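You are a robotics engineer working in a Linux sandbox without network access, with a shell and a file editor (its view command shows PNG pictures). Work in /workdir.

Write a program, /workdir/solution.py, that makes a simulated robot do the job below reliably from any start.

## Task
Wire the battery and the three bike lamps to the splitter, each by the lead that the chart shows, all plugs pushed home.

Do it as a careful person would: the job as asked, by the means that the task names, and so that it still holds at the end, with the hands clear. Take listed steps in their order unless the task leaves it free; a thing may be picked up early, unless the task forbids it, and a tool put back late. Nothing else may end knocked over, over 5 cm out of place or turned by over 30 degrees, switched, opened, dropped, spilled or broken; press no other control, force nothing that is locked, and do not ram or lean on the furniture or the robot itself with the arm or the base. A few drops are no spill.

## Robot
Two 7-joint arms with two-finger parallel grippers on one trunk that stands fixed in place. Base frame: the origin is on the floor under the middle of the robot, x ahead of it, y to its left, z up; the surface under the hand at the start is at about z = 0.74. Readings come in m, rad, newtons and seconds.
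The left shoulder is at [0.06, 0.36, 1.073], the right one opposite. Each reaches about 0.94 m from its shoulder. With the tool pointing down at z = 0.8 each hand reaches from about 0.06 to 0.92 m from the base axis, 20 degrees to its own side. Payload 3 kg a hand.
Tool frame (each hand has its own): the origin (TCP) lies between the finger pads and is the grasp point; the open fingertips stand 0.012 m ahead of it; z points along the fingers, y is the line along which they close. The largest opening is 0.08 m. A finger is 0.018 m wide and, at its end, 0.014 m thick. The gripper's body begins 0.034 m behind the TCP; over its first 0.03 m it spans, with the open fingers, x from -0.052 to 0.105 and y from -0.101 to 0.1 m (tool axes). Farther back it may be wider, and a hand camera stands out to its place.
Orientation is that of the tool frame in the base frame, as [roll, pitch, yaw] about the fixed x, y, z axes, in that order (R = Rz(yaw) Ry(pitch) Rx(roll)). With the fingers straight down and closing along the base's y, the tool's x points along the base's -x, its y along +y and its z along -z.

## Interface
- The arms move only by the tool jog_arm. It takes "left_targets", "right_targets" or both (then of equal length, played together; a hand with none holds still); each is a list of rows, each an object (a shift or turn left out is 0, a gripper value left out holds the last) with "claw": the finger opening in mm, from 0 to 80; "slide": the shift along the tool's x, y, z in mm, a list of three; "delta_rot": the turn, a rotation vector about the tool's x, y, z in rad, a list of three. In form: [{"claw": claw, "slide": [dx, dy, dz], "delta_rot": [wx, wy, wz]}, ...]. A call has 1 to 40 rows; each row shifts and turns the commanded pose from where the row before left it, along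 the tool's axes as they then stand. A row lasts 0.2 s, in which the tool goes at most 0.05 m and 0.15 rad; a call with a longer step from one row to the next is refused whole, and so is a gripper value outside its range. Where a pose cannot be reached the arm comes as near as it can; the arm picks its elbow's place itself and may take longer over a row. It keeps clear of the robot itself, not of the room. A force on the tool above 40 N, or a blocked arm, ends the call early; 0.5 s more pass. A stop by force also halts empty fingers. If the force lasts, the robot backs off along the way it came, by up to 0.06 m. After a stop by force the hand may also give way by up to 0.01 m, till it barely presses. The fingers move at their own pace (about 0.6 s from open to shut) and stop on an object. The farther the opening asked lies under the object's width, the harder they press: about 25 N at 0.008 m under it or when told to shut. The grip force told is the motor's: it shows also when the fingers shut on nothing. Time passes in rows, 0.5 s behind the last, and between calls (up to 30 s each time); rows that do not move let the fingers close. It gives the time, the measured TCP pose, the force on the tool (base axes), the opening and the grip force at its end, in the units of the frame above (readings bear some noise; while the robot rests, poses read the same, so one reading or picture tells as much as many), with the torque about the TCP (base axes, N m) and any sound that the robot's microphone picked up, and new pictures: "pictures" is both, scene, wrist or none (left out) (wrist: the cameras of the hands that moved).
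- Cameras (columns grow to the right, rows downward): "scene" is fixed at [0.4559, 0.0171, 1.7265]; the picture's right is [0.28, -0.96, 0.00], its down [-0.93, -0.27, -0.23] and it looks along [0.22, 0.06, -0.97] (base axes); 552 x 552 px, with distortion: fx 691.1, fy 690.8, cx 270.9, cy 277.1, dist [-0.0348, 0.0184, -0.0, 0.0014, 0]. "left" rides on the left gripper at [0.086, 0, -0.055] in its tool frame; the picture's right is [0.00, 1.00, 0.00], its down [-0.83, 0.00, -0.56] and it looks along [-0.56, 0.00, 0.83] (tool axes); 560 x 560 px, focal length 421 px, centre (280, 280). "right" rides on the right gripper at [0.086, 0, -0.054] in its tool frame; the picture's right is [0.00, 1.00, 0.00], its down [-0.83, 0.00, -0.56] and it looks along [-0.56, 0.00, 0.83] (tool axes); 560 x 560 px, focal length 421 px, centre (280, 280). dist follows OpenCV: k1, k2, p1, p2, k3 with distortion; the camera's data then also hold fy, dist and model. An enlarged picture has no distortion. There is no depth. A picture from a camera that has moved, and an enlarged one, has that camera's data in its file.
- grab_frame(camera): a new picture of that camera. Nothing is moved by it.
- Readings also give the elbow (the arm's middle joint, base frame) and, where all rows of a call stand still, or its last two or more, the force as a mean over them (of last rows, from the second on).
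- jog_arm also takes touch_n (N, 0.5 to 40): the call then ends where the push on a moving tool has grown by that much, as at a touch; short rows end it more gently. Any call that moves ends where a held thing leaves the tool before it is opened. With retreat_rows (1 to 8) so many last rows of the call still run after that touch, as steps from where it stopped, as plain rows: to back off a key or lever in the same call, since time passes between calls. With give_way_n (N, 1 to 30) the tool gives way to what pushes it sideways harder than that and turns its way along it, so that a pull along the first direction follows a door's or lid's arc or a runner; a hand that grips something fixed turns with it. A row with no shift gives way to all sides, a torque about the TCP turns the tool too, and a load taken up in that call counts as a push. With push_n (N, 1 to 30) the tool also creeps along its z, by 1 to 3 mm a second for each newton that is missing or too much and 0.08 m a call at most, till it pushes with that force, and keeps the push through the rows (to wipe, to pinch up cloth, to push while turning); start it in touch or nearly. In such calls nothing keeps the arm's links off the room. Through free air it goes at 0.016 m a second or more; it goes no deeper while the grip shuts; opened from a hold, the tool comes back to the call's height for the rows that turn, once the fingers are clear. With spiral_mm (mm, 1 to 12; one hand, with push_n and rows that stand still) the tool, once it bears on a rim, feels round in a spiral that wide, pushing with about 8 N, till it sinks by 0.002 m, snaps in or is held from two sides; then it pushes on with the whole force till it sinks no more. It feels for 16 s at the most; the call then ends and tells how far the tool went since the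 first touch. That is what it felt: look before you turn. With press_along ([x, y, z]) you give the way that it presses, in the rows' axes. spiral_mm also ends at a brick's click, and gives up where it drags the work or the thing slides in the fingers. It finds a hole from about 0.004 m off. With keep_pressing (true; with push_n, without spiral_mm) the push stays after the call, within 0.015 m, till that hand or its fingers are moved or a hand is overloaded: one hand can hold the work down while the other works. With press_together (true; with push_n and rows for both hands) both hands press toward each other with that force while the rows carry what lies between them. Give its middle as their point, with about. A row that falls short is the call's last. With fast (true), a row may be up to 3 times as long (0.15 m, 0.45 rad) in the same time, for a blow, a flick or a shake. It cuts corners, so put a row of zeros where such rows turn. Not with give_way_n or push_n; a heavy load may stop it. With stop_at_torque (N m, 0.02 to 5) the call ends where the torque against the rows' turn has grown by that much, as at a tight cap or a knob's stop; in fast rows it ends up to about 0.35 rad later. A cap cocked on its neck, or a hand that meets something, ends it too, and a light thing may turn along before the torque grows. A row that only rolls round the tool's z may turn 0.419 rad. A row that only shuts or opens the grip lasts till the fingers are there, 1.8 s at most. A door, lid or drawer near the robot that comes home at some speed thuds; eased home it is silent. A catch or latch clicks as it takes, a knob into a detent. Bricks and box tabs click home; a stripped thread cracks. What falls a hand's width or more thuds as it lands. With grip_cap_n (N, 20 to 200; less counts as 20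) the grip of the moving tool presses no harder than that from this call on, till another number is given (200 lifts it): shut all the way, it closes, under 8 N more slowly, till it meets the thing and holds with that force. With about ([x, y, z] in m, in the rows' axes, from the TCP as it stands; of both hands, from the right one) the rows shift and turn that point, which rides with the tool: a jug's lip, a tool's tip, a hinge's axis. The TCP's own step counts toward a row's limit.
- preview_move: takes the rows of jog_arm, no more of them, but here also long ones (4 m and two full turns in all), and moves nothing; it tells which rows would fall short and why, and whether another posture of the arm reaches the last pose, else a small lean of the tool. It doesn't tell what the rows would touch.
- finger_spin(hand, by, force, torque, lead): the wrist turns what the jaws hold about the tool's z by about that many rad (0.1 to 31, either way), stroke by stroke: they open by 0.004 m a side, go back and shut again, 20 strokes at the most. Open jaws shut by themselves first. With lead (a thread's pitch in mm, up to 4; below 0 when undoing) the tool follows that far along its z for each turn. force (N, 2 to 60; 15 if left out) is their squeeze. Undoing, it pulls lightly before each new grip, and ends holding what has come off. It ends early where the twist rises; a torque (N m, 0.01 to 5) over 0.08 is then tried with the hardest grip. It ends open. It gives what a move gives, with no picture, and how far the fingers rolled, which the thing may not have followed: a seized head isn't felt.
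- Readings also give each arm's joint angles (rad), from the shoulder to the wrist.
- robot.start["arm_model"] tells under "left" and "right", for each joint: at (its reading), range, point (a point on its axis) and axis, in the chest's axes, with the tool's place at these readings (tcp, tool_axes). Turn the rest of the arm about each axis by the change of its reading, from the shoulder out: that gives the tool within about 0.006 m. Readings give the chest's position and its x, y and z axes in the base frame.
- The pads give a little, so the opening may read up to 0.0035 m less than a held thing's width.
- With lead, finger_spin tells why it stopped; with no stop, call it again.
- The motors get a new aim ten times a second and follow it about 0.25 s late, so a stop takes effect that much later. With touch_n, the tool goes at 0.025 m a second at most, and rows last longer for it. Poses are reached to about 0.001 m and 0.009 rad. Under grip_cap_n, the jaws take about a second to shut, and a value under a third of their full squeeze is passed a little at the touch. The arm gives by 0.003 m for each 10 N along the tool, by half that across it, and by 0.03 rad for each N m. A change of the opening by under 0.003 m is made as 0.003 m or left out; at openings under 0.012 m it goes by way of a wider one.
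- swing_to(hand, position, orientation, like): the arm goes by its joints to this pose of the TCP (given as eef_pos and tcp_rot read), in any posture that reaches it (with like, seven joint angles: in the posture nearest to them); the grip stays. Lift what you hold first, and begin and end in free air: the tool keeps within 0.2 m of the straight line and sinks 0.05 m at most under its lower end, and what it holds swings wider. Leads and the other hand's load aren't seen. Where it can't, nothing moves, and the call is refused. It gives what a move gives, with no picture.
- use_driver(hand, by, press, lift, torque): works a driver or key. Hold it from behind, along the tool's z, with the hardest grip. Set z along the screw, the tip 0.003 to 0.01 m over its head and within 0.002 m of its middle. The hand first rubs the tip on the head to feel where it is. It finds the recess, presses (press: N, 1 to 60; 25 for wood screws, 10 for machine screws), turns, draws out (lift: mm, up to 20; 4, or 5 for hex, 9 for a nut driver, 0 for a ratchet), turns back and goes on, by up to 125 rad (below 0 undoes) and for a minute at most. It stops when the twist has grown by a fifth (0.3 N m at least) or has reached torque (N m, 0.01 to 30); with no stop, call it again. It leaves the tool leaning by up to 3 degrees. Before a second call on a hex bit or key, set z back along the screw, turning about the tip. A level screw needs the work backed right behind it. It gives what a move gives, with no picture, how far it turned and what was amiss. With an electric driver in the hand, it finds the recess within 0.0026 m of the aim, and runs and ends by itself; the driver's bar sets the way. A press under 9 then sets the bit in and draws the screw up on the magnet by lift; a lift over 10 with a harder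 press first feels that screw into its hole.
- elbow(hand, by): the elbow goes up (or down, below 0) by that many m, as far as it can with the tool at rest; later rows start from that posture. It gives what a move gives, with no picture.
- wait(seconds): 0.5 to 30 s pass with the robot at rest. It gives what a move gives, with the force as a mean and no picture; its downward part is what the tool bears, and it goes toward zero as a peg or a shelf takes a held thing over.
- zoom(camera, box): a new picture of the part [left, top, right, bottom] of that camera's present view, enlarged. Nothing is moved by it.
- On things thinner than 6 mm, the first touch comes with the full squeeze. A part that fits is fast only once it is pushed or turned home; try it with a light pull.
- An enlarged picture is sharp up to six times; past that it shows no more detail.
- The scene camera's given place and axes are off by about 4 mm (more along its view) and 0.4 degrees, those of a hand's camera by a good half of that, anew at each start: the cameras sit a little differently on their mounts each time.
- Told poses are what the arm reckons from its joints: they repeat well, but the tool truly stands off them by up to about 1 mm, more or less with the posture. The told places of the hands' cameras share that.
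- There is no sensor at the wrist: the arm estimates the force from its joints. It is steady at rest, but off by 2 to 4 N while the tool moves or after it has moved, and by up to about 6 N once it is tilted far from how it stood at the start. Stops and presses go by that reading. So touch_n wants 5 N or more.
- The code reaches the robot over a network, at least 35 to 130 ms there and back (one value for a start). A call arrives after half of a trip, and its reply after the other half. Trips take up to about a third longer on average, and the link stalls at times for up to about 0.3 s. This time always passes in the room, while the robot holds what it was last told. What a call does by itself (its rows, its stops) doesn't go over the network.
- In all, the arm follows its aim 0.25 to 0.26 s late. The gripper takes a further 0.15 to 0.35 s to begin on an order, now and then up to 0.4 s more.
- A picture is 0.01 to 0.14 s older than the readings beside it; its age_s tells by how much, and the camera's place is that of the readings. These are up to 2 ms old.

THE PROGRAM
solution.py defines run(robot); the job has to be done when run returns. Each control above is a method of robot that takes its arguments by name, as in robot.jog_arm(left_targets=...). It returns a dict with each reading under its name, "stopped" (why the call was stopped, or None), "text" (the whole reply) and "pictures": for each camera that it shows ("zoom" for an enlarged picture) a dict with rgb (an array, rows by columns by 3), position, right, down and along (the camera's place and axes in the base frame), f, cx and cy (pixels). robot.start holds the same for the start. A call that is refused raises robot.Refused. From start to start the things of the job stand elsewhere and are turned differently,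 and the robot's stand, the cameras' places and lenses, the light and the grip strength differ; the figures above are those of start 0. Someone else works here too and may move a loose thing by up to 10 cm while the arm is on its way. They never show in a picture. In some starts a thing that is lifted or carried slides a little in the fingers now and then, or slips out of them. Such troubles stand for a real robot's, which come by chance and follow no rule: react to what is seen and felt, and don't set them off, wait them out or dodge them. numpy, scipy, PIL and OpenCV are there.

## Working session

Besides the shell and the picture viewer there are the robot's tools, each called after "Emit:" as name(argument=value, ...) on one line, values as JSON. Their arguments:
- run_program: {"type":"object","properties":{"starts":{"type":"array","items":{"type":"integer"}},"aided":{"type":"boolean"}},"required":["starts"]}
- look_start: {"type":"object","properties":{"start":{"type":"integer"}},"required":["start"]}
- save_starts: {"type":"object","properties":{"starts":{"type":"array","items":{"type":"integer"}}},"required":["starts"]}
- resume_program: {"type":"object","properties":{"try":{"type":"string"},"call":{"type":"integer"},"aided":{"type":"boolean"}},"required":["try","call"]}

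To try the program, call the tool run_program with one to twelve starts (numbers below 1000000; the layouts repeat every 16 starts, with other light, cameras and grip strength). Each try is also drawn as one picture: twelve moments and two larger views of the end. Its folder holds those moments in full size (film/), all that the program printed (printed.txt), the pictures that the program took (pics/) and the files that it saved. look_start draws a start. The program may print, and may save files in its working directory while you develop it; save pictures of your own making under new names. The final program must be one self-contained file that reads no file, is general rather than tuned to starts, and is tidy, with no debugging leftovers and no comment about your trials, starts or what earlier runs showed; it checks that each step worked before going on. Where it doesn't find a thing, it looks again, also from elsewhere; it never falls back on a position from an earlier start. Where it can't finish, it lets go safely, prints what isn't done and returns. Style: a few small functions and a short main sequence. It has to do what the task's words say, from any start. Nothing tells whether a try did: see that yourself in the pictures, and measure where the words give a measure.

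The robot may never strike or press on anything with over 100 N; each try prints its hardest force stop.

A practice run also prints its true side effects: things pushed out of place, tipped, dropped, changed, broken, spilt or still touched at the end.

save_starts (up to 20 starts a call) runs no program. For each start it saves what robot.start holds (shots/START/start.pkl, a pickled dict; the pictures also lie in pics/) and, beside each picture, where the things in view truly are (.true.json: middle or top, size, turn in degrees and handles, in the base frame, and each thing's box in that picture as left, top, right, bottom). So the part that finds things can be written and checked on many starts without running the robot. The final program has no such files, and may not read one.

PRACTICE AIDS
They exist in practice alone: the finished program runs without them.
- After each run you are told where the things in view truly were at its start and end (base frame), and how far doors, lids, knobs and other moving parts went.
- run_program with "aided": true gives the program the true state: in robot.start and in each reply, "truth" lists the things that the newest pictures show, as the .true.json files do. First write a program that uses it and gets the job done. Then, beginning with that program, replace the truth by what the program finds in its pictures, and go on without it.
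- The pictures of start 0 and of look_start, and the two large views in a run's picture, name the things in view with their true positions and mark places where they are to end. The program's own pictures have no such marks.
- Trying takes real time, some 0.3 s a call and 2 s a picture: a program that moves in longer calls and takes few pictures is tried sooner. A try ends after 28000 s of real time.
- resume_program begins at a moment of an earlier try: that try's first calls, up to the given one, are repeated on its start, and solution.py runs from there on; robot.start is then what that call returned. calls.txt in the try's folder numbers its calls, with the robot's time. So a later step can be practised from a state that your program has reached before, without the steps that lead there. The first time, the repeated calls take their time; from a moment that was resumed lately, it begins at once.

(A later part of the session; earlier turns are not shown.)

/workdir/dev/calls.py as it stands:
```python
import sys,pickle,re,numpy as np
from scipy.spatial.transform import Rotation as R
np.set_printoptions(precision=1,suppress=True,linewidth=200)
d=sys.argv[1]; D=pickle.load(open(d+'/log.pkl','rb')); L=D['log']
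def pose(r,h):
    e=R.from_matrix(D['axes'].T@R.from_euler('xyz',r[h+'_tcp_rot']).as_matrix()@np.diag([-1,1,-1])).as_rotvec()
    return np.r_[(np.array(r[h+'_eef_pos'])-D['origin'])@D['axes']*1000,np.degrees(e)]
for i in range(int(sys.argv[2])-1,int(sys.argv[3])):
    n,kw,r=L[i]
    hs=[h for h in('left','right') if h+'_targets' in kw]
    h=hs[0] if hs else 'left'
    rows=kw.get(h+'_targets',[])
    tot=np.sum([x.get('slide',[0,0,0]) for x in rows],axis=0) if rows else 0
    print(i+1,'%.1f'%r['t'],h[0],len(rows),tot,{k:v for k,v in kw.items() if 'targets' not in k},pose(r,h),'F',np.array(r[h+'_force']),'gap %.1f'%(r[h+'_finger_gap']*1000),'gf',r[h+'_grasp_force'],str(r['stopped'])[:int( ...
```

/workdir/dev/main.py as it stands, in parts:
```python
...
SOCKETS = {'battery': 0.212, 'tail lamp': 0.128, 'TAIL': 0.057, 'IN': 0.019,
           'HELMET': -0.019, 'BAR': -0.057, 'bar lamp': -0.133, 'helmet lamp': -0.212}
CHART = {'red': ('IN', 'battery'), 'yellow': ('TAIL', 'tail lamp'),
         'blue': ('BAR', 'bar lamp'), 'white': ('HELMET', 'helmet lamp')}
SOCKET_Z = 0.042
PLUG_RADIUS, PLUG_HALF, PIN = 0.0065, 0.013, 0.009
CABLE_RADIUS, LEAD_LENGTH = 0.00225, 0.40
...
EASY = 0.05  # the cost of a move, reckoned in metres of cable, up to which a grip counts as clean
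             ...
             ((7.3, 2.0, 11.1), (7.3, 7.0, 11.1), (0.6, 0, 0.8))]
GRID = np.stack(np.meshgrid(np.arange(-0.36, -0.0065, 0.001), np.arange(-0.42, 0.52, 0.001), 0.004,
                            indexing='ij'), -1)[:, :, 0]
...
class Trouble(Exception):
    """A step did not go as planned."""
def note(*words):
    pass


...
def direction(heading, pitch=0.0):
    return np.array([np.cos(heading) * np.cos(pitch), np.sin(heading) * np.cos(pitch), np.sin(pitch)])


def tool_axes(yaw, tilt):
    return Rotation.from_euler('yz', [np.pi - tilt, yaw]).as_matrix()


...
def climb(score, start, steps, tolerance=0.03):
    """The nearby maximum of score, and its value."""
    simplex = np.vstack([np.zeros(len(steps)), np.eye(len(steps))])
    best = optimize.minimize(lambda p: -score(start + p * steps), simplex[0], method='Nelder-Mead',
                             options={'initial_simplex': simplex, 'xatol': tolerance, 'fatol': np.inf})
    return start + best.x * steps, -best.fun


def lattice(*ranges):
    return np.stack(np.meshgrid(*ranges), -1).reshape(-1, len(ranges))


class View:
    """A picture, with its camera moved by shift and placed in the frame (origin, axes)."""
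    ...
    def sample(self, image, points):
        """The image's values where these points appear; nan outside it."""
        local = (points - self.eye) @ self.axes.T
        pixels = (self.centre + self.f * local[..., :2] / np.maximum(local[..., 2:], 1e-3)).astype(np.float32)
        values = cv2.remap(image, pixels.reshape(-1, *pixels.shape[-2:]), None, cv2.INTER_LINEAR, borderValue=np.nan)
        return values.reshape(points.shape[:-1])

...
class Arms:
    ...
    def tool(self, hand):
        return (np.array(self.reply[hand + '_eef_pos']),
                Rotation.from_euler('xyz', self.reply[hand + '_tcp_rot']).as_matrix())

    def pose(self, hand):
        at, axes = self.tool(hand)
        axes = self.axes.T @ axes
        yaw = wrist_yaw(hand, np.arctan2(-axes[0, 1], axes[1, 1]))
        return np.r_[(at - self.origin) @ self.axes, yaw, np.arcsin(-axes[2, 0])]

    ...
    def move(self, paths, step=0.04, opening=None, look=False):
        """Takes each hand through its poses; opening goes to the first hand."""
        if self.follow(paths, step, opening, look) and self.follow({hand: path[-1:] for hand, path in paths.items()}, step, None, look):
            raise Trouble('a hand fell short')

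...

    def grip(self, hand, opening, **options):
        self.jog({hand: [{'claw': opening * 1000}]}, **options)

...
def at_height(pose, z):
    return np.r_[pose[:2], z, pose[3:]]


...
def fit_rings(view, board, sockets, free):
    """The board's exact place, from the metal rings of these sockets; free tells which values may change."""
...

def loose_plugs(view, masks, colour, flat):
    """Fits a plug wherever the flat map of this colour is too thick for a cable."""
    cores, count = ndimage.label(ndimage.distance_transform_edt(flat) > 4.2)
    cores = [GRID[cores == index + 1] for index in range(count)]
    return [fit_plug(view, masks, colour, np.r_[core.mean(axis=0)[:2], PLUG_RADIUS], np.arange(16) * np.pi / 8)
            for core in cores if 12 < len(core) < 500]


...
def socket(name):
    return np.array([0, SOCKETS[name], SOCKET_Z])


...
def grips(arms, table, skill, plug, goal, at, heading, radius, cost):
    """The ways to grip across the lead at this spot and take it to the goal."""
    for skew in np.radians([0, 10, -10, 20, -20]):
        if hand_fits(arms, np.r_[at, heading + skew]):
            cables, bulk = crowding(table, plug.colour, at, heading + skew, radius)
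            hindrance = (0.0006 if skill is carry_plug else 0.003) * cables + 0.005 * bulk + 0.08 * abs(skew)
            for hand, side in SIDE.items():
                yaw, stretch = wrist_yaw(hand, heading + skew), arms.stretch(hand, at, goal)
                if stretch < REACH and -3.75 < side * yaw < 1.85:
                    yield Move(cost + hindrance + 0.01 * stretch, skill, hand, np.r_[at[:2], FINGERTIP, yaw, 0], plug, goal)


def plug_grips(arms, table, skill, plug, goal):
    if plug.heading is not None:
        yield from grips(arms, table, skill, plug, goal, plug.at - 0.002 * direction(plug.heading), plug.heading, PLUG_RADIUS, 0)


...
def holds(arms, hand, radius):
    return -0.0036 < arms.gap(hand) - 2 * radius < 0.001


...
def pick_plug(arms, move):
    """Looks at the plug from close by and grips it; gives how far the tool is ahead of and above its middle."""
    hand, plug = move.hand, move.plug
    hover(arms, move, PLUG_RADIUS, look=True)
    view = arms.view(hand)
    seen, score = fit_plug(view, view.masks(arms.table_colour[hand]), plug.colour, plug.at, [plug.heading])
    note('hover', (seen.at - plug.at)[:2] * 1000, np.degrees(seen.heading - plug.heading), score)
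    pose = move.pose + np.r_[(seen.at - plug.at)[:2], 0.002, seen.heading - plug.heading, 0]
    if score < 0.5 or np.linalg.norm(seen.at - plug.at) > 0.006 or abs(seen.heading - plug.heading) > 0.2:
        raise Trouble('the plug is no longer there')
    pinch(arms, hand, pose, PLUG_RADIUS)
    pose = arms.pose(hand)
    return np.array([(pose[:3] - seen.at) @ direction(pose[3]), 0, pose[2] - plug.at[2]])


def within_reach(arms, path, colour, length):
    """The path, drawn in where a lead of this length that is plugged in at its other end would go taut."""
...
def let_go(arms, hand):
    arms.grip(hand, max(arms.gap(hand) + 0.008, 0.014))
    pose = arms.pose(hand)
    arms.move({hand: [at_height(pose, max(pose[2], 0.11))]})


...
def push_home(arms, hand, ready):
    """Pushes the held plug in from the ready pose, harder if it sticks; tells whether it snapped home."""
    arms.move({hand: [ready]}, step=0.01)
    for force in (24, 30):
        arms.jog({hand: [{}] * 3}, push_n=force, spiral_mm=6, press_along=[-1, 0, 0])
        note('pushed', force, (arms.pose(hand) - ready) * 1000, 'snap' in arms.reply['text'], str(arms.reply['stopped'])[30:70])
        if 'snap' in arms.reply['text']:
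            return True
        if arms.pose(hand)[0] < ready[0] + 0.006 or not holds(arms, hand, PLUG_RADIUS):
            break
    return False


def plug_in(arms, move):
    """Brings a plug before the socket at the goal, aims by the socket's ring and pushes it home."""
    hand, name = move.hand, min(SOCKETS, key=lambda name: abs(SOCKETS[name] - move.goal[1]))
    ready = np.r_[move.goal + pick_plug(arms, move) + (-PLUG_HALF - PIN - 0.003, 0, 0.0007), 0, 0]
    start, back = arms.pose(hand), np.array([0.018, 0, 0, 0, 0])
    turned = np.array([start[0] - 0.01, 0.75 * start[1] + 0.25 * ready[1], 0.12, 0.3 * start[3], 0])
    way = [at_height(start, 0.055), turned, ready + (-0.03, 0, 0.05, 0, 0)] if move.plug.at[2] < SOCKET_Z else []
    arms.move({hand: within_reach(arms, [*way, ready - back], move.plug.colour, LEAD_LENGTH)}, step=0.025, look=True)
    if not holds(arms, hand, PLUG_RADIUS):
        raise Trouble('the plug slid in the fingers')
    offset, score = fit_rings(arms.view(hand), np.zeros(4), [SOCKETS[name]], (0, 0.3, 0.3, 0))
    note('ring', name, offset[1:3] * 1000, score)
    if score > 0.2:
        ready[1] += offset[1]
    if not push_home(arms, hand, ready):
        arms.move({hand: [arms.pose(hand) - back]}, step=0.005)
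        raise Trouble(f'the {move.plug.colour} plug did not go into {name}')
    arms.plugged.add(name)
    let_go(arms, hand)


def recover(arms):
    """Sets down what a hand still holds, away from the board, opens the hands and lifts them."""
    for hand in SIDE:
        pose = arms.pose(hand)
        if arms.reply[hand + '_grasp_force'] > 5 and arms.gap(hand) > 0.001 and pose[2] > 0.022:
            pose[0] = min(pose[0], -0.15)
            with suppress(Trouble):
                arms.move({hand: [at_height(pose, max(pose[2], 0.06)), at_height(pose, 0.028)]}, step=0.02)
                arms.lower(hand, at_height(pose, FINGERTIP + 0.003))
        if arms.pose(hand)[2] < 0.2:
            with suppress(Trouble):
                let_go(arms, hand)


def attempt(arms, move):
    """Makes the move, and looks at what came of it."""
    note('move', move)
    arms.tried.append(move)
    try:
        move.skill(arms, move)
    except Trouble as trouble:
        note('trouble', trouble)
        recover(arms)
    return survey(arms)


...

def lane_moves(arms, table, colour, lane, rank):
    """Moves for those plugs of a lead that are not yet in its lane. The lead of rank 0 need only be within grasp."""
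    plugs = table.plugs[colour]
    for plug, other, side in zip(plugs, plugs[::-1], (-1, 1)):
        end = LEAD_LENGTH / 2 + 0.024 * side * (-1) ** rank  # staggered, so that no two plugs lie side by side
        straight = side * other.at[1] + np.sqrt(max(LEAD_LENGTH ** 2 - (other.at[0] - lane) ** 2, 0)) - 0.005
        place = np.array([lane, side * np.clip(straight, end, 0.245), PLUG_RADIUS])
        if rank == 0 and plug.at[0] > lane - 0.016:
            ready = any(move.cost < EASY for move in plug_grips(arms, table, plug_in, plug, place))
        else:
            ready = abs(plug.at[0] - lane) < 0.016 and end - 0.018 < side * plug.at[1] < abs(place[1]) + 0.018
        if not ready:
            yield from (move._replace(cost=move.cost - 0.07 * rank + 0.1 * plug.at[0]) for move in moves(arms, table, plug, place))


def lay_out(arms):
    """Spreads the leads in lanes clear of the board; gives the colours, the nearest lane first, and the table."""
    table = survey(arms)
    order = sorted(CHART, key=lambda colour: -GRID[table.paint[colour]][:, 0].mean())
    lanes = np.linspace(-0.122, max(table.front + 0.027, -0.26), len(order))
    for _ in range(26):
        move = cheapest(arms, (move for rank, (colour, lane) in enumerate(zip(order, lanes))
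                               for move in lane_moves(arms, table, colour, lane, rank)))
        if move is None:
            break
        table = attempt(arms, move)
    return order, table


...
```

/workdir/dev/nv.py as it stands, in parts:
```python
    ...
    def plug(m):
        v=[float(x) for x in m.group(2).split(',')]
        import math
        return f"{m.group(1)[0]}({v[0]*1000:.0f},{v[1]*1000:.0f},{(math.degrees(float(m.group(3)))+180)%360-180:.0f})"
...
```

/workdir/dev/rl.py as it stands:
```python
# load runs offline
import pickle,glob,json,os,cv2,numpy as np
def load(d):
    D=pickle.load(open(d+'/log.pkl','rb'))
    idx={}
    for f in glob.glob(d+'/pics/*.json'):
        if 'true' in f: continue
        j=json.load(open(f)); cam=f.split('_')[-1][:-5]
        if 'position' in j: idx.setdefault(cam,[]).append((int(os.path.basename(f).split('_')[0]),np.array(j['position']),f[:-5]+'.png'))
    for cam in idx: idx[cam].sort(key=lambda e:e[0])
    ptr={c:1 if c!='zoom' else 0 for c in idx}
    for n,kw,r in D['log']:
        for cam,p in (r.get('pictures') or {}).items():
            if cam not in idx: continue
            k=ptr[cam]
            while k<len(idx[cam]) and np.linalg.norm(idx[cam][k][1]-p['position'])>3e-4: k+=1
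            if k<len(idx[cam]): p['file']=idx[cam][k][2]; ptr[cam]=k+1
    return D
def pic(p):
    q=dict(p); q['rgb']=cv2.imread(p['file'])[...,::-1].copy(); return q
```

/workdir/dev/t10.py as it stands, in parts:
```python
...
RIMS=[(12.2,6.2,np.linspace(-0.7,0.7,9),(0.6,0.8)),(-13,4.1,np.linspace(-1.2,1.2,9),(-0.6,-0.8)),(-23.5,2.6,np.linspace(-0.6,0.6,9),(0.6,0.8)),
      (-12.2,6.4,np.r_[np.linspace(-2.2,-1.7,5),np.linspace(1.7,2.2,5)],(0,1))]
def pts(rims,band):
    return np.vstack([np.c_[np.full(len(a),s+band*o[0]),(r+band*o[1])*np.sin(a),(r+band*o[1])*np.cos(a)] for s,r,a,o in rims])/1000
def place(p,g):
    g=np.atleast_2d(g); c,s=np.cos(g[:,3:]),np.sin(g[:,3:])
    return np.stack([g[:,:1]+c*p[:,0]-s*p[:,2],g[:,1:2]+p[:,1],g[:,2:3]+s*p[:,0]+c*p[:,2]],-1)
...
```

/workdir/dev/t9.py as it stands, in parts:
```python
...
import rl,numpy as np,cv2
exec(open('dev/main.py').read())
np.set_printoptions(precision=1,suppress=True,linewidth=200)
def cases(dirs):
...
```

```bash
cd /workdir && cat > dev/t11.py <<'EOF'
import sys,pickle; sys.path.insert(0,'dev')
from t10 import *
import t10
def prep(c):
    pic,o,ax,sh=c['view']; pose=c['pose']
    v=View(pic,o+ax@pose[:3],ax@tool_axes(*pose[3:])@np.diag([-1,1,-1]),sh)
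    val=v.rgb.max(axis=2); return v,cv2.GaussianBlur(val,(0,0),1.0),cv2.GaussianBlur(val,(0,0),2.5)
def score(v,im,g,rims,band):
    a,b=v.sample(im,place(pts(rims,-band),g)),v.sample(im,place(pts(rims,band),g))
    return np.sqrt(np.maximum(np.nan_to_num(a-b),0)+2).mean(axis=-1)
t10.score=score
Ps=[prep(c) for c in C]; exp=np.array([0.0065-c['zp'] for c in C])
rims=[list(r) for r in RIMS]; rims[0][1]=6.3; rims[1][1]=4.0; rims[2][1]=2.3; rims[3][2]=np.r_[np.linspace(-2.1,-1.5,6),np.linspace(1.5,2.1,6)]
def fit(P,rims,e,w,g0=None):
    v,sharp,soft=P; prior=lambda g:w*((np.atleast_2d(g)[:,0]-0.002)**2+(np.atleast_2d(g)[:,2]-e)**2)*1e6
    if g0 is None:
        G=lattice(np.arange(-0.006,0.0101,0.0008),0,np.arange(-0.013,-0.002,0.0008),np.radians(np.arange(-15,15.1,2.5)))
        g0=G[(score(v,soft,G,rims,0.8)-prior(G)).argmax()]
    return climb(lambda g:(score(v,sharp,g,rims,0.4)-prior(g))[0],g0,[0.0005,0.0003,0.0005,0.02])
W=float(sys.argv[1])
for it in range(3):
    F=[fit(P,rims,exp[i],W,None if it==0 else F[i][0]) for i,P in enumerate(Ps)]
    G=np.array([f[0] for f in F]); G0=G.copy(); S=np.array([f[1] for f in F])
    print('med x,dz,pitch',np.array([np.median(G[:,0])*1000,np.median(G[:,2]-exp)*1000,np.degrees(np.median(G[:,3]))]),'std',np.array([G[:,0].std()*1000,(G[:,2]-exp).std()*1000,np.degrees(G[:,3].std())]),'score',S.min(),np.median(S))
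    if it==2: break
    G[:,0]+=0.002-np.median(G[:,0]); G[:,2]-=np.median(G[:,2]-exp); G[:,3]-=np.median(G[:,3])
    for k in range(4):
        def sc(p): return np.mean([score(P[0],P[1],g,[[p[0],p[1] if k==3 else rims[k][1],*rims[k][2:]]],0.4)[0] for P,g in list(zip(Ps,G))[::2]])
        cand=lattice(rims[k][0]+np.arange(-2,2.1,0.25),rims[k][1]+np.arange(-0.6,0.7,0.3))
        b=cand[np.argmax([sc(p) for p in cand])]; b,_=climb(sc,b,[0.2,0.1],0.1); rims[k][0]=b[0]
        if k==3: rims[k][1]=b[1]
    print([tuple(float(x) for x in np.round(r[:2],2)) for r in rims]); F=[(g,0) for g in G]
if len(sys.argv)>2:
  for c,g,e,s in sorted(zip(C,G0,exp,S),key=lambda t:t[1][3]):
    if abs(np.degrees(g[3]))>1.3 or c['res']!='S' or c['dt']>7: print(c['id'],c['colour'][0],c['hand'][0],c['name'],'x %.1f dz %.1f pitch %.1f tipdz %.1f'%(g[0]*1000,(g[2]-e)*1000,np.degrees(g[3]),(g[2]-e+0.022*g[3])*1000),c['res'],'%.0f'%c['dt'])
EOF
python3 dev/t11.py 0; python3 dev/t11.py 0.03 v
```

```text
med x,dz,pitch [ 1.94 -0.15  1.63] std [1.07 0.7  1.84] score 5.8165717124938965 7.903820991516113
[(12.37, 6.3), (-14.09, 4.0), (-24.42, 2.3), (-11.63, 6.62)]
med x,dz,pitch [ 1.78  0.12 -0.13] std [0.98 0.7  1.68] score 5.958614826202393 8.089091300964355
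[(12.32, 6.3), (-14.12, 4.0), (-24.46, 2.3), (-11.66, 6.62)]
med x,dz,pitch [ 1.99  0.13 -0.1 ] std [0.97 0.68 1.67] score 5.958619117736816 8.086122035980225
med x,dz,pitch [ 1.99 -0.08  1.5 ] std [0.58 0.48 1.75] score 5.810835198082787 7.893891168835526
[(12.48, 6.3), (-13.89, 4.0), (-24.22, 2.3), (-11.51, 6.63)]
med x,dz,pitch [1.94 0.02 0.09] std [0.54 0.47 1.61] score 5.944049115026538 8.072034411802417
[(12.49, 6.3), (-13.95, 4.0), (-24.3, 2.3), (-11.53, 6.64)]
med x,dz,pitch [ 1.98  0.02 -0.01] std [0.53 0.47 1.61] score 5.945806003624964 8.072651307174883
007_start1:171 w r helmet lamp x 1.4 dz 0.8 pitch -8.7 tipdz -2.6 xx 8
007_start0:109 b r bar lamp x 1.6 dz 1.3 pitch -5.6 tipdz -0.8 xS 9
007_start1:196 y l TAIL x 1.9 dz 0.8 pitch -4.7 tipdz -1.0 S 4
011_start20:103 b r bar lamp x 2.4 dz 0.5 pitch -4.5 tipdz -1.2 xx 10
007_start1:132 r l battery x 2.2 dz 0.7 pitch -3.9 tipdz -0.8 S 10
007_start1:112 b r bar lamp x 1.4 dz 0.1 pitch -3.7 tipdz -1.3 S 5
011_start26:133 r l battery x 2.5 dz 0.3 pitch -2.6 tipdz -0.7 S 4
007_start3:141 b r bar lamp x 2.0 dz 0.8 pitch -2.5 tipdz -0.1 S 4
011_start21:118 r l battery x 2.8 dz 0.2 pitch -2.5 tipdz -0.8 S 5
011_start22:128 r l battery x 2.4 dz -0.2 pitch -2.4 tipdz -1.1 S 5
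011_start28:137 r l battery x 2.3 dz 0.1 pitch -2.1 tipdz -0.7 S 4
007_start2:106 b r bar lamp x 2.0 dz -0.9 pitch -2.1 tipdz -1.7 S 4
007_start0:167 w r helmet lamp x 1.4 dz 0.7 pitch -1.9 tipdz -0.0 S 5
011_start28:117 b r bar lamp x 2.2 dz 0.2 pitch -1.8 tipdz -0.5 S 4
011_start22:107 b r bar lamp x 2.8 dz 0.1 pitch -1.8 tipdz -0.6 S 4
011_start20:156 r l battery x 2.5 dz 0.1 pitch -1.7 tipdz -0.6 S 10
007_start3:191 r l battery x 2.2 dz 0.9 pitch -1.6 tipdz 0.3 S 9
011_start27:168 y l TAIL x 2.5 dz 0.6 pitch -1.6 tipdz 0.0 S 4
011_start21:98 b r bar lamp x 2.2 dz -0.5 pitch -1.5 tipdz -1.1 S 4
007_start2:155 y l tail lamp x 2.0 dz -0.4 pitch -1.4 tipdz -0.9 S 4
011_start26:153 w r helmet lamp x 1.7 dz 0.1 pitch -1.4 tipdz -0.5 S 4
011_start21:138 w r helmet lamp x 0.9 dz -0.7 pitch -1.3 tipdz -1.2 S 4
007_start2:135 r l battery x 2.8 dz -0.2 pitch -1.1 tipdz -0.7 S 9
007_start2:125 r r IN x 2.4 dz -0.7 pitch -1.1 tipdz -1.1 S 11
007_start3:171 y l tail lamp x 2.9 dz 0.5 pitch -0.7 tipdz 0.3 S 9
011_start21:128 w l HELMET x 1.1 dz -0.5 pitch -0.4 tipdz -0.6 S 10
011_start26:173 y l tail lamp x 2.6 dz 0.2 pitch -0.1 tipdz 0.1 S 9
011_start22:148 y l tail lamp x 1.7 dz -0.7 pitch -0.0 tipdz -0.7 S 9
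011_start28:107 b r BAR x 2.3 dz -0.1 pitch 0.1 tipdz -0.1 S 11
011_start26:163 y r TAIL x 1.7 dz 0.0 pitch 0.5 tipdz 0.2 S 10
011_start23:164 y l tail lamp x 1.0 dz -0.3 pitch 0.5 tipdz -0.1 S 9
011_start22:117 r r IN x 2.4 dz 0.3 pitch 0.6 tipdz 0.5 xS 17
011_start24:145 w r HELMET x 1.8 dz 0.2 pitch 0.6 tipdz 0.5 S 9
011_start24:115 b r bar lamp x 1.7 dz 0.0 pitch 0.8 tipdz 0.3 S 9
011_start22:158 w r HELMET x 1.5 dz -0.8 pitch 0.8 tipdz -0.5 xS 17
011_start26:143 w r HELMET x 1.7 dz -0.1 pitch 0.9 tipdz 0.3 S 10
011_start24:135 r l battery x 1.7 dz -1.0 pitch 1.4 tipdz -0.5 S 4
011_start27:158 w r helmet lamp x 0.9 dz -0.1 pitch 1.7 tipdz 0.5 S 4
007_start0:157 w l HELMET x 2.8 dz -0.0 pitch 2.6 tipdz 1.0 S 5
```

```bash
cd /workdir && grep -B4 -A3 "fell short" runs/011_start24/notes.txt | cut -c1-200; python3 dev/calls.py runs/011_start24 49 56 | cut -c1-200; sed -n 2,9p runs/011_start21/notes.txt | cut -c1-200
```

```text
[118s #48] above 0.0003
[124s #50] map 6 r(-127,-240,-107) r(-58,154,92) y(-233,-229,-95) y(-232,176,91) b(-24,-160,-88) b(-38,245,92) w(-195,-176,-90) w(-193,229,93)
[124s #50] move carry_plug R c=-0.06 r(-127,-240,-107) at(-127,-238,-97) to(-159,-228)
[129s #51] hover [-0.4 -0. ] -0.1442 0.9499
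[131s #53] trouble a hand fell short
[136s #56] map 7 r(-128,-239,-107) r(-58,155,92) y(-234,-229,-95) y(-232,176,92) b(-25,-160,-87) b(-38,245,93) w(-195,-175,-90) w(-193,229,95)
[136s #56] move carry_cable R c=-0.01 r(-128,-239,-107) at(-116,-205,-105) to(-159,-227)
[147s #60] above 0.0001
49 121.6 r 15 [ 77.6  16.9 -55.8] {'pictures': 'none'} [-104.8 -226.4   61.7    0.4   -0.1    0. ] F [ 0.1 -0.6 -0.5] gap 0.0 gf 30.4 None 
50 124.1 l 9 [ -95.5 -320.3    3.9] {'pictures': 'wrist'} [-125.3  179.3  284.8    0.    15.     0.2] F [-0.4 -1.  -0.9] gap 19.4 gf 0.0 None 
51 129.1 l 15 [ 94.9 320.9  -1.4] {'pictures': 'wrist'} [-219.1  501.3  300.2   -0.    -0.1   -0.2] F [ 0.7 -1.5  0.5] gap 19.4 gf 0.0 None 
52 130.1 r 2 [-1.6  0.2 37.9] {'pictures': 'none'} [-127.2 -238.2   47.2    0.7    0.5  -97.1] F [ 0.3 -0.3 -0.4] gap 20.9 gf 0.1 None 
53 130.8 r 2 [ 0.2  0.1 20.2] {'pictures': 'none'} [-126.4 -239.2   43.1    0.3    0.8  -96.5] F [ 0.6 -0.9 -0.6] gap 20.9 gf 0.1 None 
54 132.0 r 1 [0 0 0] {} [-126.5 -239.5   42.     0.3    0.8  -96.5] F [ 0.3 -1.2 -0.5] gap 28.9 gf 0.1 None 
55 132.9 r 2 [  0.8  -0.2 -68. ] {'pictures': 'none'} [-126.1 -240.1  109.8    0.7    0.6  -96.5] F [ 0.7 -2.2 -1. ] gap 28.9 gf 0.1 None 
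56 136.1 l 13 [ -95.1 -320.6    4.1] {'pictures': 'wrist'} [-125.2  180.3  284.8    0.2   14.8    0.1] F [ 1.4 -0.5  0.6] gap 19.4 gf 0.0 None 
[7s #3] map 0 r(-60,-84,-92) r(-50,321,89) y(-202,-150,-115) y(-140,246,88) b(-20,-174,-88) b(-32,231,92) w(-159,-265,-98) w(-116,138,85)
[7s #3] move carry_plug L c=-0.22 y(-202,-150,-115) at(-201,-148,-115) to(-233,-224)
[13s #4] hover [ 0.6 -0.9] 0.5341 0.9441
[17s #6] above -0.0004
[18s #7] gap 0.0115
[30s #12] look again
[31s #13] map 1 r(-61,-85,-92) r(-50,321,90) y(-236,-224,-90) y(-149,167,74) b(-20,-174,-86) b(-32,232,93) w(-159,-265,-96) w(-115,138,84)
[31s #13] move carry_plug L c=-0.22 y(-149,167,74) at(-149,165,74) to(-233,176)
```

```bash
cd /workdir && python3 - <<'EOF'
s=open('dev/main.py').read()
def rep(a,b,n=1):
    global s
    assert s.count(a)==n,(s.count(a),a)
    s=s.replace(a,b)
rep('''GRID = np.stack(''','''PLUG_RIMS = [(12.5, 6.3, (-0.7, 0.7), (0.6, 0.8)),  # mm along the plug, radius, arc from the top, way to the dark side
             (-13.95, 4.0, (-1.2, 1.2), (-0.6, -0.8)),
             (-24.3, 2.3, (-0.6, 0.6), (0.6, 0.8)),
             (-11.5, 6.65, (-2.1, -1.5), (0, 1)), (-11.5, 6.65, (1.5, 2.1), (0, 1))]
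GRID = np.stack(''')
rep('''def loose_plugs(''','''def held_plug(arms, hand, expected):
    """The place (in the tool's axes) and the pitch of the plug in the fingers, from the rims of its body and sleeve."""
    view = View(arms.reply['pictures'][hand], *arms.tool(hand), arms.shift[hand])

    def rims(grow):
        return np.array([(along + grow * out[0], (radius + grow * out[1]) * np.sin(angle), (radius + grow * out[1]) * np.cos(angle))
                         for along, radius, arc, out in PLUG_RIMS for angle in np.linspace(*arc, 9)]) / 1000

    def score(guesses, image, points):
        turns = np.array([tool_axes(0, pitch) for pitch in guesses[:, 3]])
        light, dark = (view.sample(image, expected + guesses[:, None, :3] + own @ turns) for own in points)
        return np.sqrt(np.nan_to_num(light - dark).clip(0) + 2).mean(axis=1) - 3e4 * (guesses[:, :3] ** 2).sum(axis=1)

    soft, sharp = (cv2.GaussianBlur(view.rgb.max(axis=2), (0, 0), blur) for blur in (2.5, 1.0))
    guesses = lattice(np.arange(-0.008, 0.0081, 0.0008), 0, np.arange(-0.0056, 0.0057, 0.0008), np.arange(-0.24, 0.25, 0.04))
    rough, near = guesses[score(guesses, soft, (rims(-0.8), rims(0.8))).argmax()], (rims(-0.4), rims(0.4))
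    fine = climb(lambda guess: score(guess[None], sharp, near)[0], rough, [0.0005, 0.0003, 0.0005, 0.02])[0]
    return expected + fine[:3] * (1, 0, 1), fine[3]


def loose_plugs(''')
open('dev/main.py','w').write(s)
EOF
cat > dev/t12.py <<'EOF'
import sys,time; sys.path.insert(0,'dev')
import t9,numpy as np
for c in t9.cases(sys.argv[1:]):
    t0=time.time(); e=np.array([-0.002,0,c['zp']-0.0065]); at,p=t9.held_plug(c['arms'],c['hand'],e)
    print(c['id'],(at-e)*1000,round(np.degrees(p),1),c['res'],'%.2f'%(time.time()-t0))
EOF
python3 dev/t12.py runs/007_start1 runs/011_start20
```

```text
007_start1:102 [-0.   0.  -0.2] -0.0 S 0.11
007_start1:112 [ 0.7  0.  -0.2] 3.8 S 0.09
007_start1:122 [-0.5  0.  -0.4] -0.2 S 0.09
007_start1:132 [ 0.   0.  -0.9] 4.0 S 0.09
007_start1:142 [ 1.8  0.  -0.1] -0.1 S 0.09
007_start1:171 [ 0.7  0.  -0.8] 8.8 xx 0.10
007_start1:186 [0.6 0.  0.2] -0.8 S 0.10
007_start1:196 [-0.   0.  -0.7] 4.7 S 0.09
007_start1:206 [0.5 0.  0.1] -0.5 S 0.10
011_start20:93 [0.3 0.  0.2] -1.0 S 0.10
011_start20:103 [-0.2  0.  -0.7] 4.5 xx 0.09
011_start20:136 [-0.8  0.  -0.8] -0.1 S 0.11
011_start20:146 [ 0.3  0.  -0. ] -0.1 S 0.09
011_start20:156 [-0.3  0.  -0.2] 1.8 S 0.09
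011_start20:166 [0.7 0.  0.5] -0.3 S 0.10
011_start20:194 [0.8 0.  0.4] 0.9 S 0.09
```

```bash
cd /workdir && python3 - <<'EOF'
import pickle,re,glob,numpy as np
np.set_printoptions(precision=2,suppress=True,linewidth=200)
D=pickle.load(open('runs/011_start24/log.pkl','rb'))
for i in range(49,60):
    r=D['log'][i][2]; print(i+1,r['right_eef_pos'],np.array(r['right_joint angles']),r['right_elbow'],r['text'].split('stops so far')[-1][:260].replace('\n',' | ') if 'stops so far' in r['text'] else r['text'].split('chest axes')[-1][60:330].replace('\n',' | '))
S=pickle.load(open(glob.glob('shots/*/start.pkl')[0],'rb'))
m=S['arm_model']['right']
print([ (j['range']) for j in (m['joints'] if 'joints' in m else m) if isinstance(j,dict)] or m)
EOF
```

```text
50 [0.4869, -0.2511, 1.0252] [ 1.67 -0.6  -1.32  2.27 -0.48  1.34  0.66] [0.1561, -0.513, 1.345] 
51 [0.485, -0.307, 0.8051] [ 2.79 -0.27 -2.74  2.61 -0.35  0.3   2.07] [0.22, -0.384, 1.357] , 1.0]]
52 [0.4847, -0.3089, 0.7874] [ 2.84 -0.33 -2.81  2.6  -0.39  0.25  2.09] [0.2358, -0.3859, 1.347] 
53 [0.4855, -0.3099, 0.7833] [ 2.85 -0.34 -2.81  2.59 -0.4   0.25  2.08] [0.2399, -0.387, 1.3442] 
54 [0.4854, -0.3102, 0.7822] [ 2.85 -0.35 -2.82  2.59 -0.4   0.25  2.09] [0.2411, -0.3869, 1.3441] 
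55 [0.4858, -0.3108, 0.85] [ 2.51 -0.14 -2.44  2.63 -0.2   0.4   1.94] [0.177, -0.3798, 1.3769] , 1.0]]
56 [0.4872, -0.2505, 1.0254] [ 2.42  0.2  -2.22  2.29  0.21  1.25  0.07] [0.0941, -0.3019, 1.3931] 
57 [0.4955, -0.2743, 0.8048] [ 1.35  0.58 -1.    2.48  1.04  0.58  1.31] [0.1751, -0.1689, 1.3119] 
58 [0.4976, -0.2759, 0.7654] [ 1.23  0.67 -0.85  2.44  1.18  0.53  1.22] [0.199, -0.156, 1.286] 
59 [0.4957, -0.2746, 0.7523] [ 1.2   0.71 -0.82  2.42  1.22  0.53  1.18] [0.2049, -0.1499, 1.2761] d in row 17 (right hand): the force on the tool changed by as much as was asked; the commanded pose now lies on the row's line, as far along as the tool got
60 [0.4958, -0.2747, 0.7534] [ 1.21  0.7  -0.82  2.42  1.22  0.53  1.18] [0.205, -0.15, 1.2771] 
{'at': [0.08744, 0.17907, 0.08762, 1.98287, -0.01885, 0.98105, 0.18378], 'range': [[-2.86234, 2.86234], [-1.72788, 1.72788], [-2.86234, 2.86234], [0.10472, 3.03687], [-2.86234, 2.86234], [-0.57596, 3.12414], [-3.64774, 2.07694]], 'point': [[0.06, -0.36, 0.0], [0.06, -0.36, 0.0], [0.1161, -0.3551, 0.311], [0.196, -0.3408, 0.2963], [0.555, -0.2755, 0.1511], [0.555, -0.2755, 0.1511], [0.6415, -0.2594, 0.044]], 'axis': [[0.0, 0.0, 1.0], [-0.0874, 0.9962, 0.0], [0.1774, 0.0156, 0.984], [-0.1728, 0.9848, 0.0156], [0.8167, 0.1521, -0.5566], [-0.1832, 0.9831, -0.0001], [-0.0006, -0.0002, -1.0]], 'slides': [False, False, False, False, False, False, False], 'tcp': [0.6414, -0.2594, -0.056], 'tool_axes': [[-1.0, -0.0004, 0.0006], [-0.0004, 1.0, -0.0002], [-0.0006, -0.0002, -1.0]]}
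```

```bash
cd /workdir && python3 - <<'EOF'
import pickle,re,glob,numpy as np
np.set_printoptions(precision=1,suppress=True,linewidth=200)
for d in sorted(glob.glob('runs/00[57]*')+glob.glob('runs/011*')):
    L=pickle.load(open(d+'/log.pkl','rb'))['log']
    out=[]
    for h in('left','right'):
        J=np.array([r[h+'_joint angles'] for n,k,r in L]); out.append(f"{h[0]} j1 {J[:,0].min():.1f}..{J[:,0].max():.1f} j2min {J[:,1].min():.1f} |j3| {abs(J[:,2]).max():.1f} |j5| {abs(J[:,4]).max():.1f} j6min {J[:,5].min():.1f} j7 {J[:,6].min():.1f}..{J[:,6].max():.1f}")
    print(d[5:],round(pickle.load(open(d+'/log.pkl','rb'))['origin'][0],2),*out,sep=' | ')
EOF
```

```text
Traceback (most recent call last):
  File "<stdin>", line 7, in <module>
KeyError: 'left_joint angles'
```

```bash
cd /workdir && python3 - <<'EOF'
import pickle,re,glob,numpy as np
for d in sorted(glob.glob('runs/007*')+glob.glob('runs/01[01]*')):
    D=pickle.load(open(d+'/log.pkl','rb')); L=D['log']
    out=[]
    for h in('left','right'):
        J=np.array([r[h+'_joint angles'] for n,k,r in L if h+'_joint angles' in r]); out.append(f"{h[0]} j1 {J[:,0].min():.1f}..{J[:,0].max():.1f} |j5| {abs(J[:,4]).max():.1f} j6min {J[:,5].min():.1f} j7 {J[:,6].min():.1f}..{J[:,6].max():.1f}")
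    print(d[5:],round(D['origin'][0],2),*out,sep=' | ')
EOF
```

```text
007_start0 | 0.76 | l j1 -0.5..0.4 |j5| 0.6 j6min 0.1 j7 -0.6..1.8 | r j1 -0.1..0.9 |j5| 0.5 j6min 0.0 j7 -0.1..1.9
007_start1 | 0.66 | l j1 -0.2..0.9 |j5| 0.5 j6min -0.2 j7 -1.5..2.0 | r j1 0.1..1.1 |j5| 0.5 j6min -0.1 j7 -0.8..2.0
007_start2 | 0.61 | l j1 0.1..2.4 |j5| 1.4 j6min -0.1 j7 -1.5..1.8 | r j1 -0.2..2.4 |j5| 1.8 j6min 0.0 j7 -1.5..2.0
007_start3 | 0.61 | l j1 -0.2..1.1 |j5| 0.5 j6min -0.3 j7 -1.1..2.1 | r j1 0.1..1.3 |j5| 0.8 j6min -0.3 j7 -0.0..2.1
010_start4 | 0.71 | l j1 -0.2..1.2 |j5| 0.8 j6min 0.3 j7 -0.2..1.9 | r j1 -0.2..1.0 |j5| 0.9 j6min -0.1 j7 -3.1..2.0
010_start5 | 0.76 | l j1 -0.2..0.7 |j5| 0.6 j6min -0.0 j7 -1.9..1.8 | r j1 -0.1..1.5 |j5| 1.1 j6min 0.3 j7 -2.9..1.9
010_start6 | 0.61 | l j1 -0.2..1.6 |j5| 0.8 j6min -0.1 j7 -1.4..2.0 | r j1 -2.4..2.3 |j5| 1.4 j6min -0.3 j7 -1.0..2.0
010_start7 | 0.66 | l j1 -0.2..2.9 |j5| 1.7 j6min 0.0 j7 -2.9..2.1 | r j1 -0.2..2.9 |j5| 1.7 j6min -0.1 j7 -3.1..2.0
011_start20 | 0.71 | l j1 -0.1..1.1 |j5| 0.6 j6min 0.2 j7 -0.1..1.9 | r j1 -0.3..0.7 |j5| 0.5 j6min -0.1 j7 -0.6..2.0
011_start21 | 0.76 | l j1 -0.4..0.5 |j5| 0.6 j6min -0.0 j7 -1.2..1.8 | r j1 -0.1..0.6 |j5| 0.3 j6min 0.3 j7 -0.1..1.9
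011_start22 | 0.61 | l j1 -0.2..0.9 |j5| 0.7 j6min -0.2 j7 -0.3..2.0 | r j1 0.1..2.6 |j5| 2.0 j6min -0.0 j7 -1.0..2.1
011_start23 | 0.66 | l j1 -0.1..1.3 |j5| 0.7 j6min 0.0 j7 -0.1..2.0 | r j1 -0.3..0.9 |j5| 0.7 j6min -0.1 j7 -1.2..1.9
011_start24 | 0.61 | l j1 -0.1..2.4 |j5| 1.5 j6min 0.2 j7 -0.6..2.1 | r j1 -0.0..2.8 |j5| 2.0 j6min -0.0 j7 -1.2..2.1
011_start26 | 0.61 | l j1 -0.1..2.4 |j5| 1.5 j6min 0.2 j7 -0.7..2.1 | r j1 -2.0..0.8 |j5| 1.5 j6min -0.1 j7 -0.8..2.1
011_start27 | 0.66 | l j1 -0.5..0.8 |j5| 0.7 j6min -0.0 j7 -0.7..2.1 | r j1 -0.1..1.1 |j5| 0.6 j6min -0.1 j7 -0.1..2.0
011_start28 | 0.66 | l j1 -0.1..1.4 |j5| 0.8 j6min -0.0 j7 -0.1..2.0 | r j1 -0.3..0.7 |j5| 0.5 j6min -0.1 j7 -0.5..2.1
```

```bash
cd /workdir && python3 - <<'EOF'
import pickle,re,glob,numpy as np
np.set_printoptions(precision=2,suppress=True,linewidth=200)
for d,h in (('runs/011_start24','right'),('runs/011_start26','left'),('runs/011_start22','right')):
    D=pickle.load(open(d+'/log.pkl','rb')); L=D['log']; last=0.1; k=0
    for i,(n,kw,r) in enumerate(L):
        J=np.array(r[h+'_joint angles'])
        if abs(J[0]-last)>0.7 and k<6: k+=1; print(d[9:],i+1,np.array(L[i-1][2][h+'_eef_pos']),'->',np.array(r[h+'_eef_pos']),np.array(L[i-1][2][h+'_joint angles'])[:3],J)
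        last=J[0]
EOF
```

```text
start24 4 [ 0.49 -0.25  1.03] -> [ 0.46 -0.15  0.81] [ 0.04 -0.12  0.19] [ 0.82  0.31 -0.29  2.53  0.27  0.32  1.95]
start24 51 [ 0.49 -0.25  1.03] -> [ 0.48 -0.31  0.81] [ 1.67 -0.6  -1.32] [ 2.79 -0.27 -2.74  2.61 -0.35  0.3   2.07]
start24 57 [ 0.49 -0.25  1.03] -> [ 0.5  -0.27  0.8 ] [ 2.42  0.2  -2.22] [ 1.35  0.58 -1.    2.48  1.04  0.58  1.31]
start24 96 [ 0.49 -0.25  1.03] -> [ 0.59 -0.19  0.77] [ 2.    0.47 -1.87] [ 1.02  0.74 -0.49  2.13  1.66  0.05 -0.95]
start24 100 [ 0.51 -0.18  0.8 ] -> [ 0.49 -0.25  1.03] [ 1.31  0.55 -0.82] [ 2.1   0.33 -1.94  2.27  0.35  1.29 -0.05]
start24 101 [ 0.49 -0.25  1.03] -> [0.49 0.18 0.8 ] [ 2.1   0.33 -1.94] [ 1.36  0.89 -0.55  1.59  0.57  0.83 -1.05]
start26 41 [0.49 0.11 1.02] -> [0.58 0.2  0.77] [ 1.94  0.43 -1.56] [ 1.11  0.72 -0.62  2.23  1.41  0.21 -0.71]
start22 32 [ 0.49 -0.2   1.03] -> [ 0.39 -0.52  1.04] [ 1.33 -0.14 -0.98] [ 0.62 -0.93 -0.96  2.61 -0.76  1.29  0.18]
start22 40 [ 0.39 -0.52  1.04] -> [ 0.49 -0.2   1.03] [ 0.62 -0.93 -0.96] [ 1.38 -0.16 -1.03  2.25 -0.04  1.22  0.4 ]
start22 41 [ 0.49 -0.2   1.03] -> [ 0.39 -0.52  1.04] [ 1.38 -0.16 -1.03] [ 0.63 -0.94 -0.96  2.62 -0.77  1.29  0.19]
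start22 45 [ 0.39 -0.52  1.04] -> [ 0.49 -0.2   1.03] [ 0.63 -0.94 -0.96] [ 1.41 -0.18 -1.06  2.26 -0.07  1.22  0.42]
start22 46 [ 0.49 -0.2   1.03] -> [ 0.39 -0.52  1.04] [ 1.41 -0.18 -1.06] [ 0.63 -0.95 -0.97  2.61 -0.77  1.3   0.19]
start22 54 [ 0.39 -0.52  1.04] -> [ 0.49 -0.2   1.03] [ 0.64 -0.95 -0.97] [ 1.44 -0.19 -1.07  2.25 -0.07  1.22  0.43]
```

```bash
cd /workdir && python3 - <<'EOF'
s=open('dev/main.py').read()
def rep(a,b,n=1):
    global s
    assert s.count(a)==n,(s.count(a),a)
    s=s.replace(a,b)
rep('''    """The place (in the tool's axes) and the pitch of the plug in the fingers, from the rims of its body and sleeve."""''',
    '''    """Where the held plug sits in the tool's axes, and the tilt that makes it level, from the rims of its body and sleeve."""''')
rep("tool_axes(0, pitch) for pitch in guesses[:, 3]","tool_axes(0, tilt) for tilt in guesses[:, 3]")
rep('''    def grip(self, hand''','''    def unwind(self, hand):
        """Once the shoulder has turned far, swings the arm back to its first posture, with the tool where it is."""
        if abs(self.reply[hand + '_joint angles'][0]) > 1.5:
            with suppress(self.robot.Refused):
                self.reply = self.robot.swing_to(hand=hand, position=self.reply[hand + '_eef_pos'], orientation=self.reply[hand + '_tcp_rot'],
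                                                 like=self.robot.start[hand + '_joint angles'])
            note('unwound', hand, np.array(self.reply[hand + '_joint angles']), self.pose(hand) * 1000)

    def grip(self, hand''')
rep('''    try:
        move.skill(arms, move)''','''    arms.unwind(move.hand)
    try:
        move.skill(arms, move)''')
rep('''grips it; gives how far the tool is ahead of and above its middle."""''','''grips it; gives where its middle should then sit, in the tool's axes."""''')
rep("return np.array([(pose[:3] - seen.at) @ direction(pose[3]), 0, pose[2] - plug.at[2]])","return (seen.at - pose[:3]) @ tool_axes(pose[3], 0) * (1, 0, 1)")
rep("press_along=[-1, 0, 0])","press_along=tool_axes(*ready[3:])[0].tolist())")
a=s.index("def plug_in("); b=s.index("def recover(")
s=s[:a]+'''def aim(arms, hand, name, grasp):
    """The pose that holds the plug level with its pin just before the socket, by the hand's picture of both."""
    if not holds(arms, hand, PLUG_RADIUS):
        raise Trouble('the plug slid out of the grip')
    note('expected', grasp * 1000)
    grasp, tilt = held_plug(arms, hand, grasp)
    offset, score = fit_rings(arms.view(hand), np.zeros(4), [SOCKETS[name]], (0, 0.3, 0.3, 0))
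    note('ring', name, offset[1:3] * 1000, score, 'held', grasp * 1000, np.degrees(tilt))
    middle = socket(name) + (-PLUG_HALF - PIN - 0.003, offset[1] if score > 0.2 else 0, 0.0007)
    return np.r_[middle - tool_axes(0, tilt) @ grasp, 0, tilt]


def plug_in(arms, move):
    """Brings a plug before the socket at the goal and pushes it home."""
    hand, name = move.hand, min(SOCKETS, key=lambda name: abs(SOCKETS[name] - move.goal[1]))
    grasp, before = pick_plug(arms, move), np.r_[move.goal + (-0.045, 0, 0.008), 0, 0]
    start = arms.pose(hand)
    turned = np.array([max(start[0] - 0.01, -0.14), 0.75 * start[1] + 0.25 * before[1], 0.12, 0.3 * start[3], 0])
    way = [at_height(start, 0.055), turned, before + (-0.012, 0, 0.05, 0, 0)] if move.plug.at[2] < SOCKET_Z else []
    arms.move({hand: within_reach(arms, [*way, before], move.plug.colour, LEAD_LENGTH)}, step=0.025, look=True)
    if not push_home(arms, hand, aim(arms, hand, name, grasp)):
        arms.move({hand: [np.r_[-0.045, arms.pose(hand)[1:]]]}, step=0.005)
        raise Trouble(f'the {move.plug.colour} plug did not go into {name}')
    arms.plugged.add(name)
    let_go(arms, hand)


'''+s[b:]
rep("hindrance = (0.0006 if skill is carry_plug else 0.003) * cables","hindrance = (0.003 if skill is carry_cable else 0.0006) * cables")
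rep('''def lane_moves(arms, table, colour, lane, rank):
    """Moves for those plugs of a lead that are not yet in its lane. The lead of rank 0 need only be within grasp."""''',
'''def lane_moves(arms, table, colour, lane, rank):
    """Moves for those plugs of a lead that are not yet in its lane. The lead of rank 0 need only be within grasp."""''')
rep('''        end = LEAD_LENGTH / 2 + 0.024 * side * (-1) ** rank  # staggered, so that no two plugs lie side by side
        straight = side * other.at[1] + np.sqrt(max(LEAD_LENGTH ** 2 - (other.at[0] - lane) ** 2, 0)) - 0.005
        place = np.array([lane, side * np.clip(straight, end, 0.245), PLUG_RADIUS])
        if rank == 0 and plug.at[0] > lane - 0.016:
            ready = any(move.cost < EASY for move in plug_grips(arms, table, plug_in, plug, place))
        else:
            ready = abs(plug.at[0] - lane) < 0.016 and end''','''        end = LEAD_LENGTH / 2 + side * lane[1]
        straight = side * other.at[1] + np.sqrt(max(LEAD_LENGTH ** 2 - (other.at[0] - lane[0]) ** 2, 0)) - 0.005
        place = np.array([lane[0], side * np.clip(straight, end, 0.245), PLUG_RADIUS])
        if rank == 0 and plug.at[0] > lane[0] - 0.016:
            ready = any(move.cost < EASY for move in plug_grips(arms, table, plug_in, plug, place))
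        else:
            ready = abs(plug.at[0] - lane[0]) < 0.016 and end''')
rep('''    """Spreads the leads in lanes clear of the board; gives the colours, the nearest lane first, and the table."""''',
'''    """Spreads the leads in lanes clear of the board; gives the colours, the nearest lane first, and the table.

    The lanes are staggered, so that no two plugs lie side by side and the front lead sticks out toward its unit.
    """''')
rep('''    lanes = np.linspace(-0.122, max(table.front + 0.027, -0.26), len(order))
''','''    stagger = 0.024 * np.sign(SOCKETS[CHART[order[-1]][1]]) * np.array([-1, 1, -1, 1])
    lanes = np.c_[np.linspace(-0.122, max(table.front + 0.027, -0.26), len(order)), stagger]
''')
open('dev/main.py','w').write(s)
t=open('dev/t8.py').read()
t=t.replace("lanes = np.linspace(-0.122, max(table.front + 0.027, -0.26), len(order))","lanes = np.c_[np.linspace(-0.122, max(table.front + 0.027, -0.26), len(order)),0.024*np.sign(G['SOCKETS'][CH[order[-1]][1]])*np.array([-1,1,-1,1])]")
open('dev/t8.py','w').write(t)
EOF
cat dev/main.py dev/dbg.py > solution.py; python3 dev/t8.py runs/011_start20 0 14 20 2>&1 | cut -c1-200
```

```text
[0s #0] map 0 r(-66,-164,-97) r(-26,239,83) y(-176,-241,-97) y(-148,162,77) b(-33,-233,-90) b(-18,171,85) w(-190,-131,-105) w(-70,256,75)
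[0s #0] move rake R c=0.12 b(-33,-233,-90) at(-20,-191,0) to(-110,-178)
[0s #0] move rake R c=0.04 r(-66,-164,-97) at(-43,-124,0) to(-110,-115)
[0s #0] move carry_plug R c=-0.07 w(-190,-131,-105) at(-189,-129,-105) to(-195,-224)
[0s #0] move carry_plug R c=-0.22 y(-176,-241,-97) at(-176,-239,-97) to(-232,-224)
[0s #0] cover BAR False 1.0000
[0s #0] map 1 r(-158,-227,-97) r(-160,176,94) y(-231,-226,-96) y(-233,178,91) b(-147,-132,-3) w(-197,-176,-86) w(-197,227,91)
[0s #0] move plug_in R c=-0.04 r(-158,-227,-97) at(-158,-225,-97) to(0,19)
[0s #0] move plug_in R c=-0.04 y(-231,-226,-96) at(-231,-224,-96) to(0,57)
[0s #0] move plug_in R c=0.15 b(-147,-132,-3) at(-149,-132,-3) to(0,-133)
[0s #0] move plug_in R c=-0.04 w(-197,227,91) at(-197,225,91) to(0,-19)
[0s #0] cover IN False 1.0000
[0s #0] cover battery False 1.0000
[0s #0] cover bar lamp False 1.0000
[0s #0] cover HELMET False 1.0000
[0s #0] map 2 y(-231,-226,-96) y(-233,179,91) w(-204,-186,-52)
[0s #0] move plug_in R c=-0.04 y(-231,-226,-96) at(-231,-224,-96) to(0,57)
[0s #0] move plug_in R c=-0.02 w(-204,-186,-52) at(-205,-184,-42) to(0,-212)
plugged set() time 0.8710176944732666 0.9090063571929932
plugged {'BAR'} time 0.7670454978942871 0.6188850402832031
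plugged {'bar lamp', 'IN', 'BAR', 'HELMET', 'battery'} time 0.467357873916626 0.37069106101989746
```

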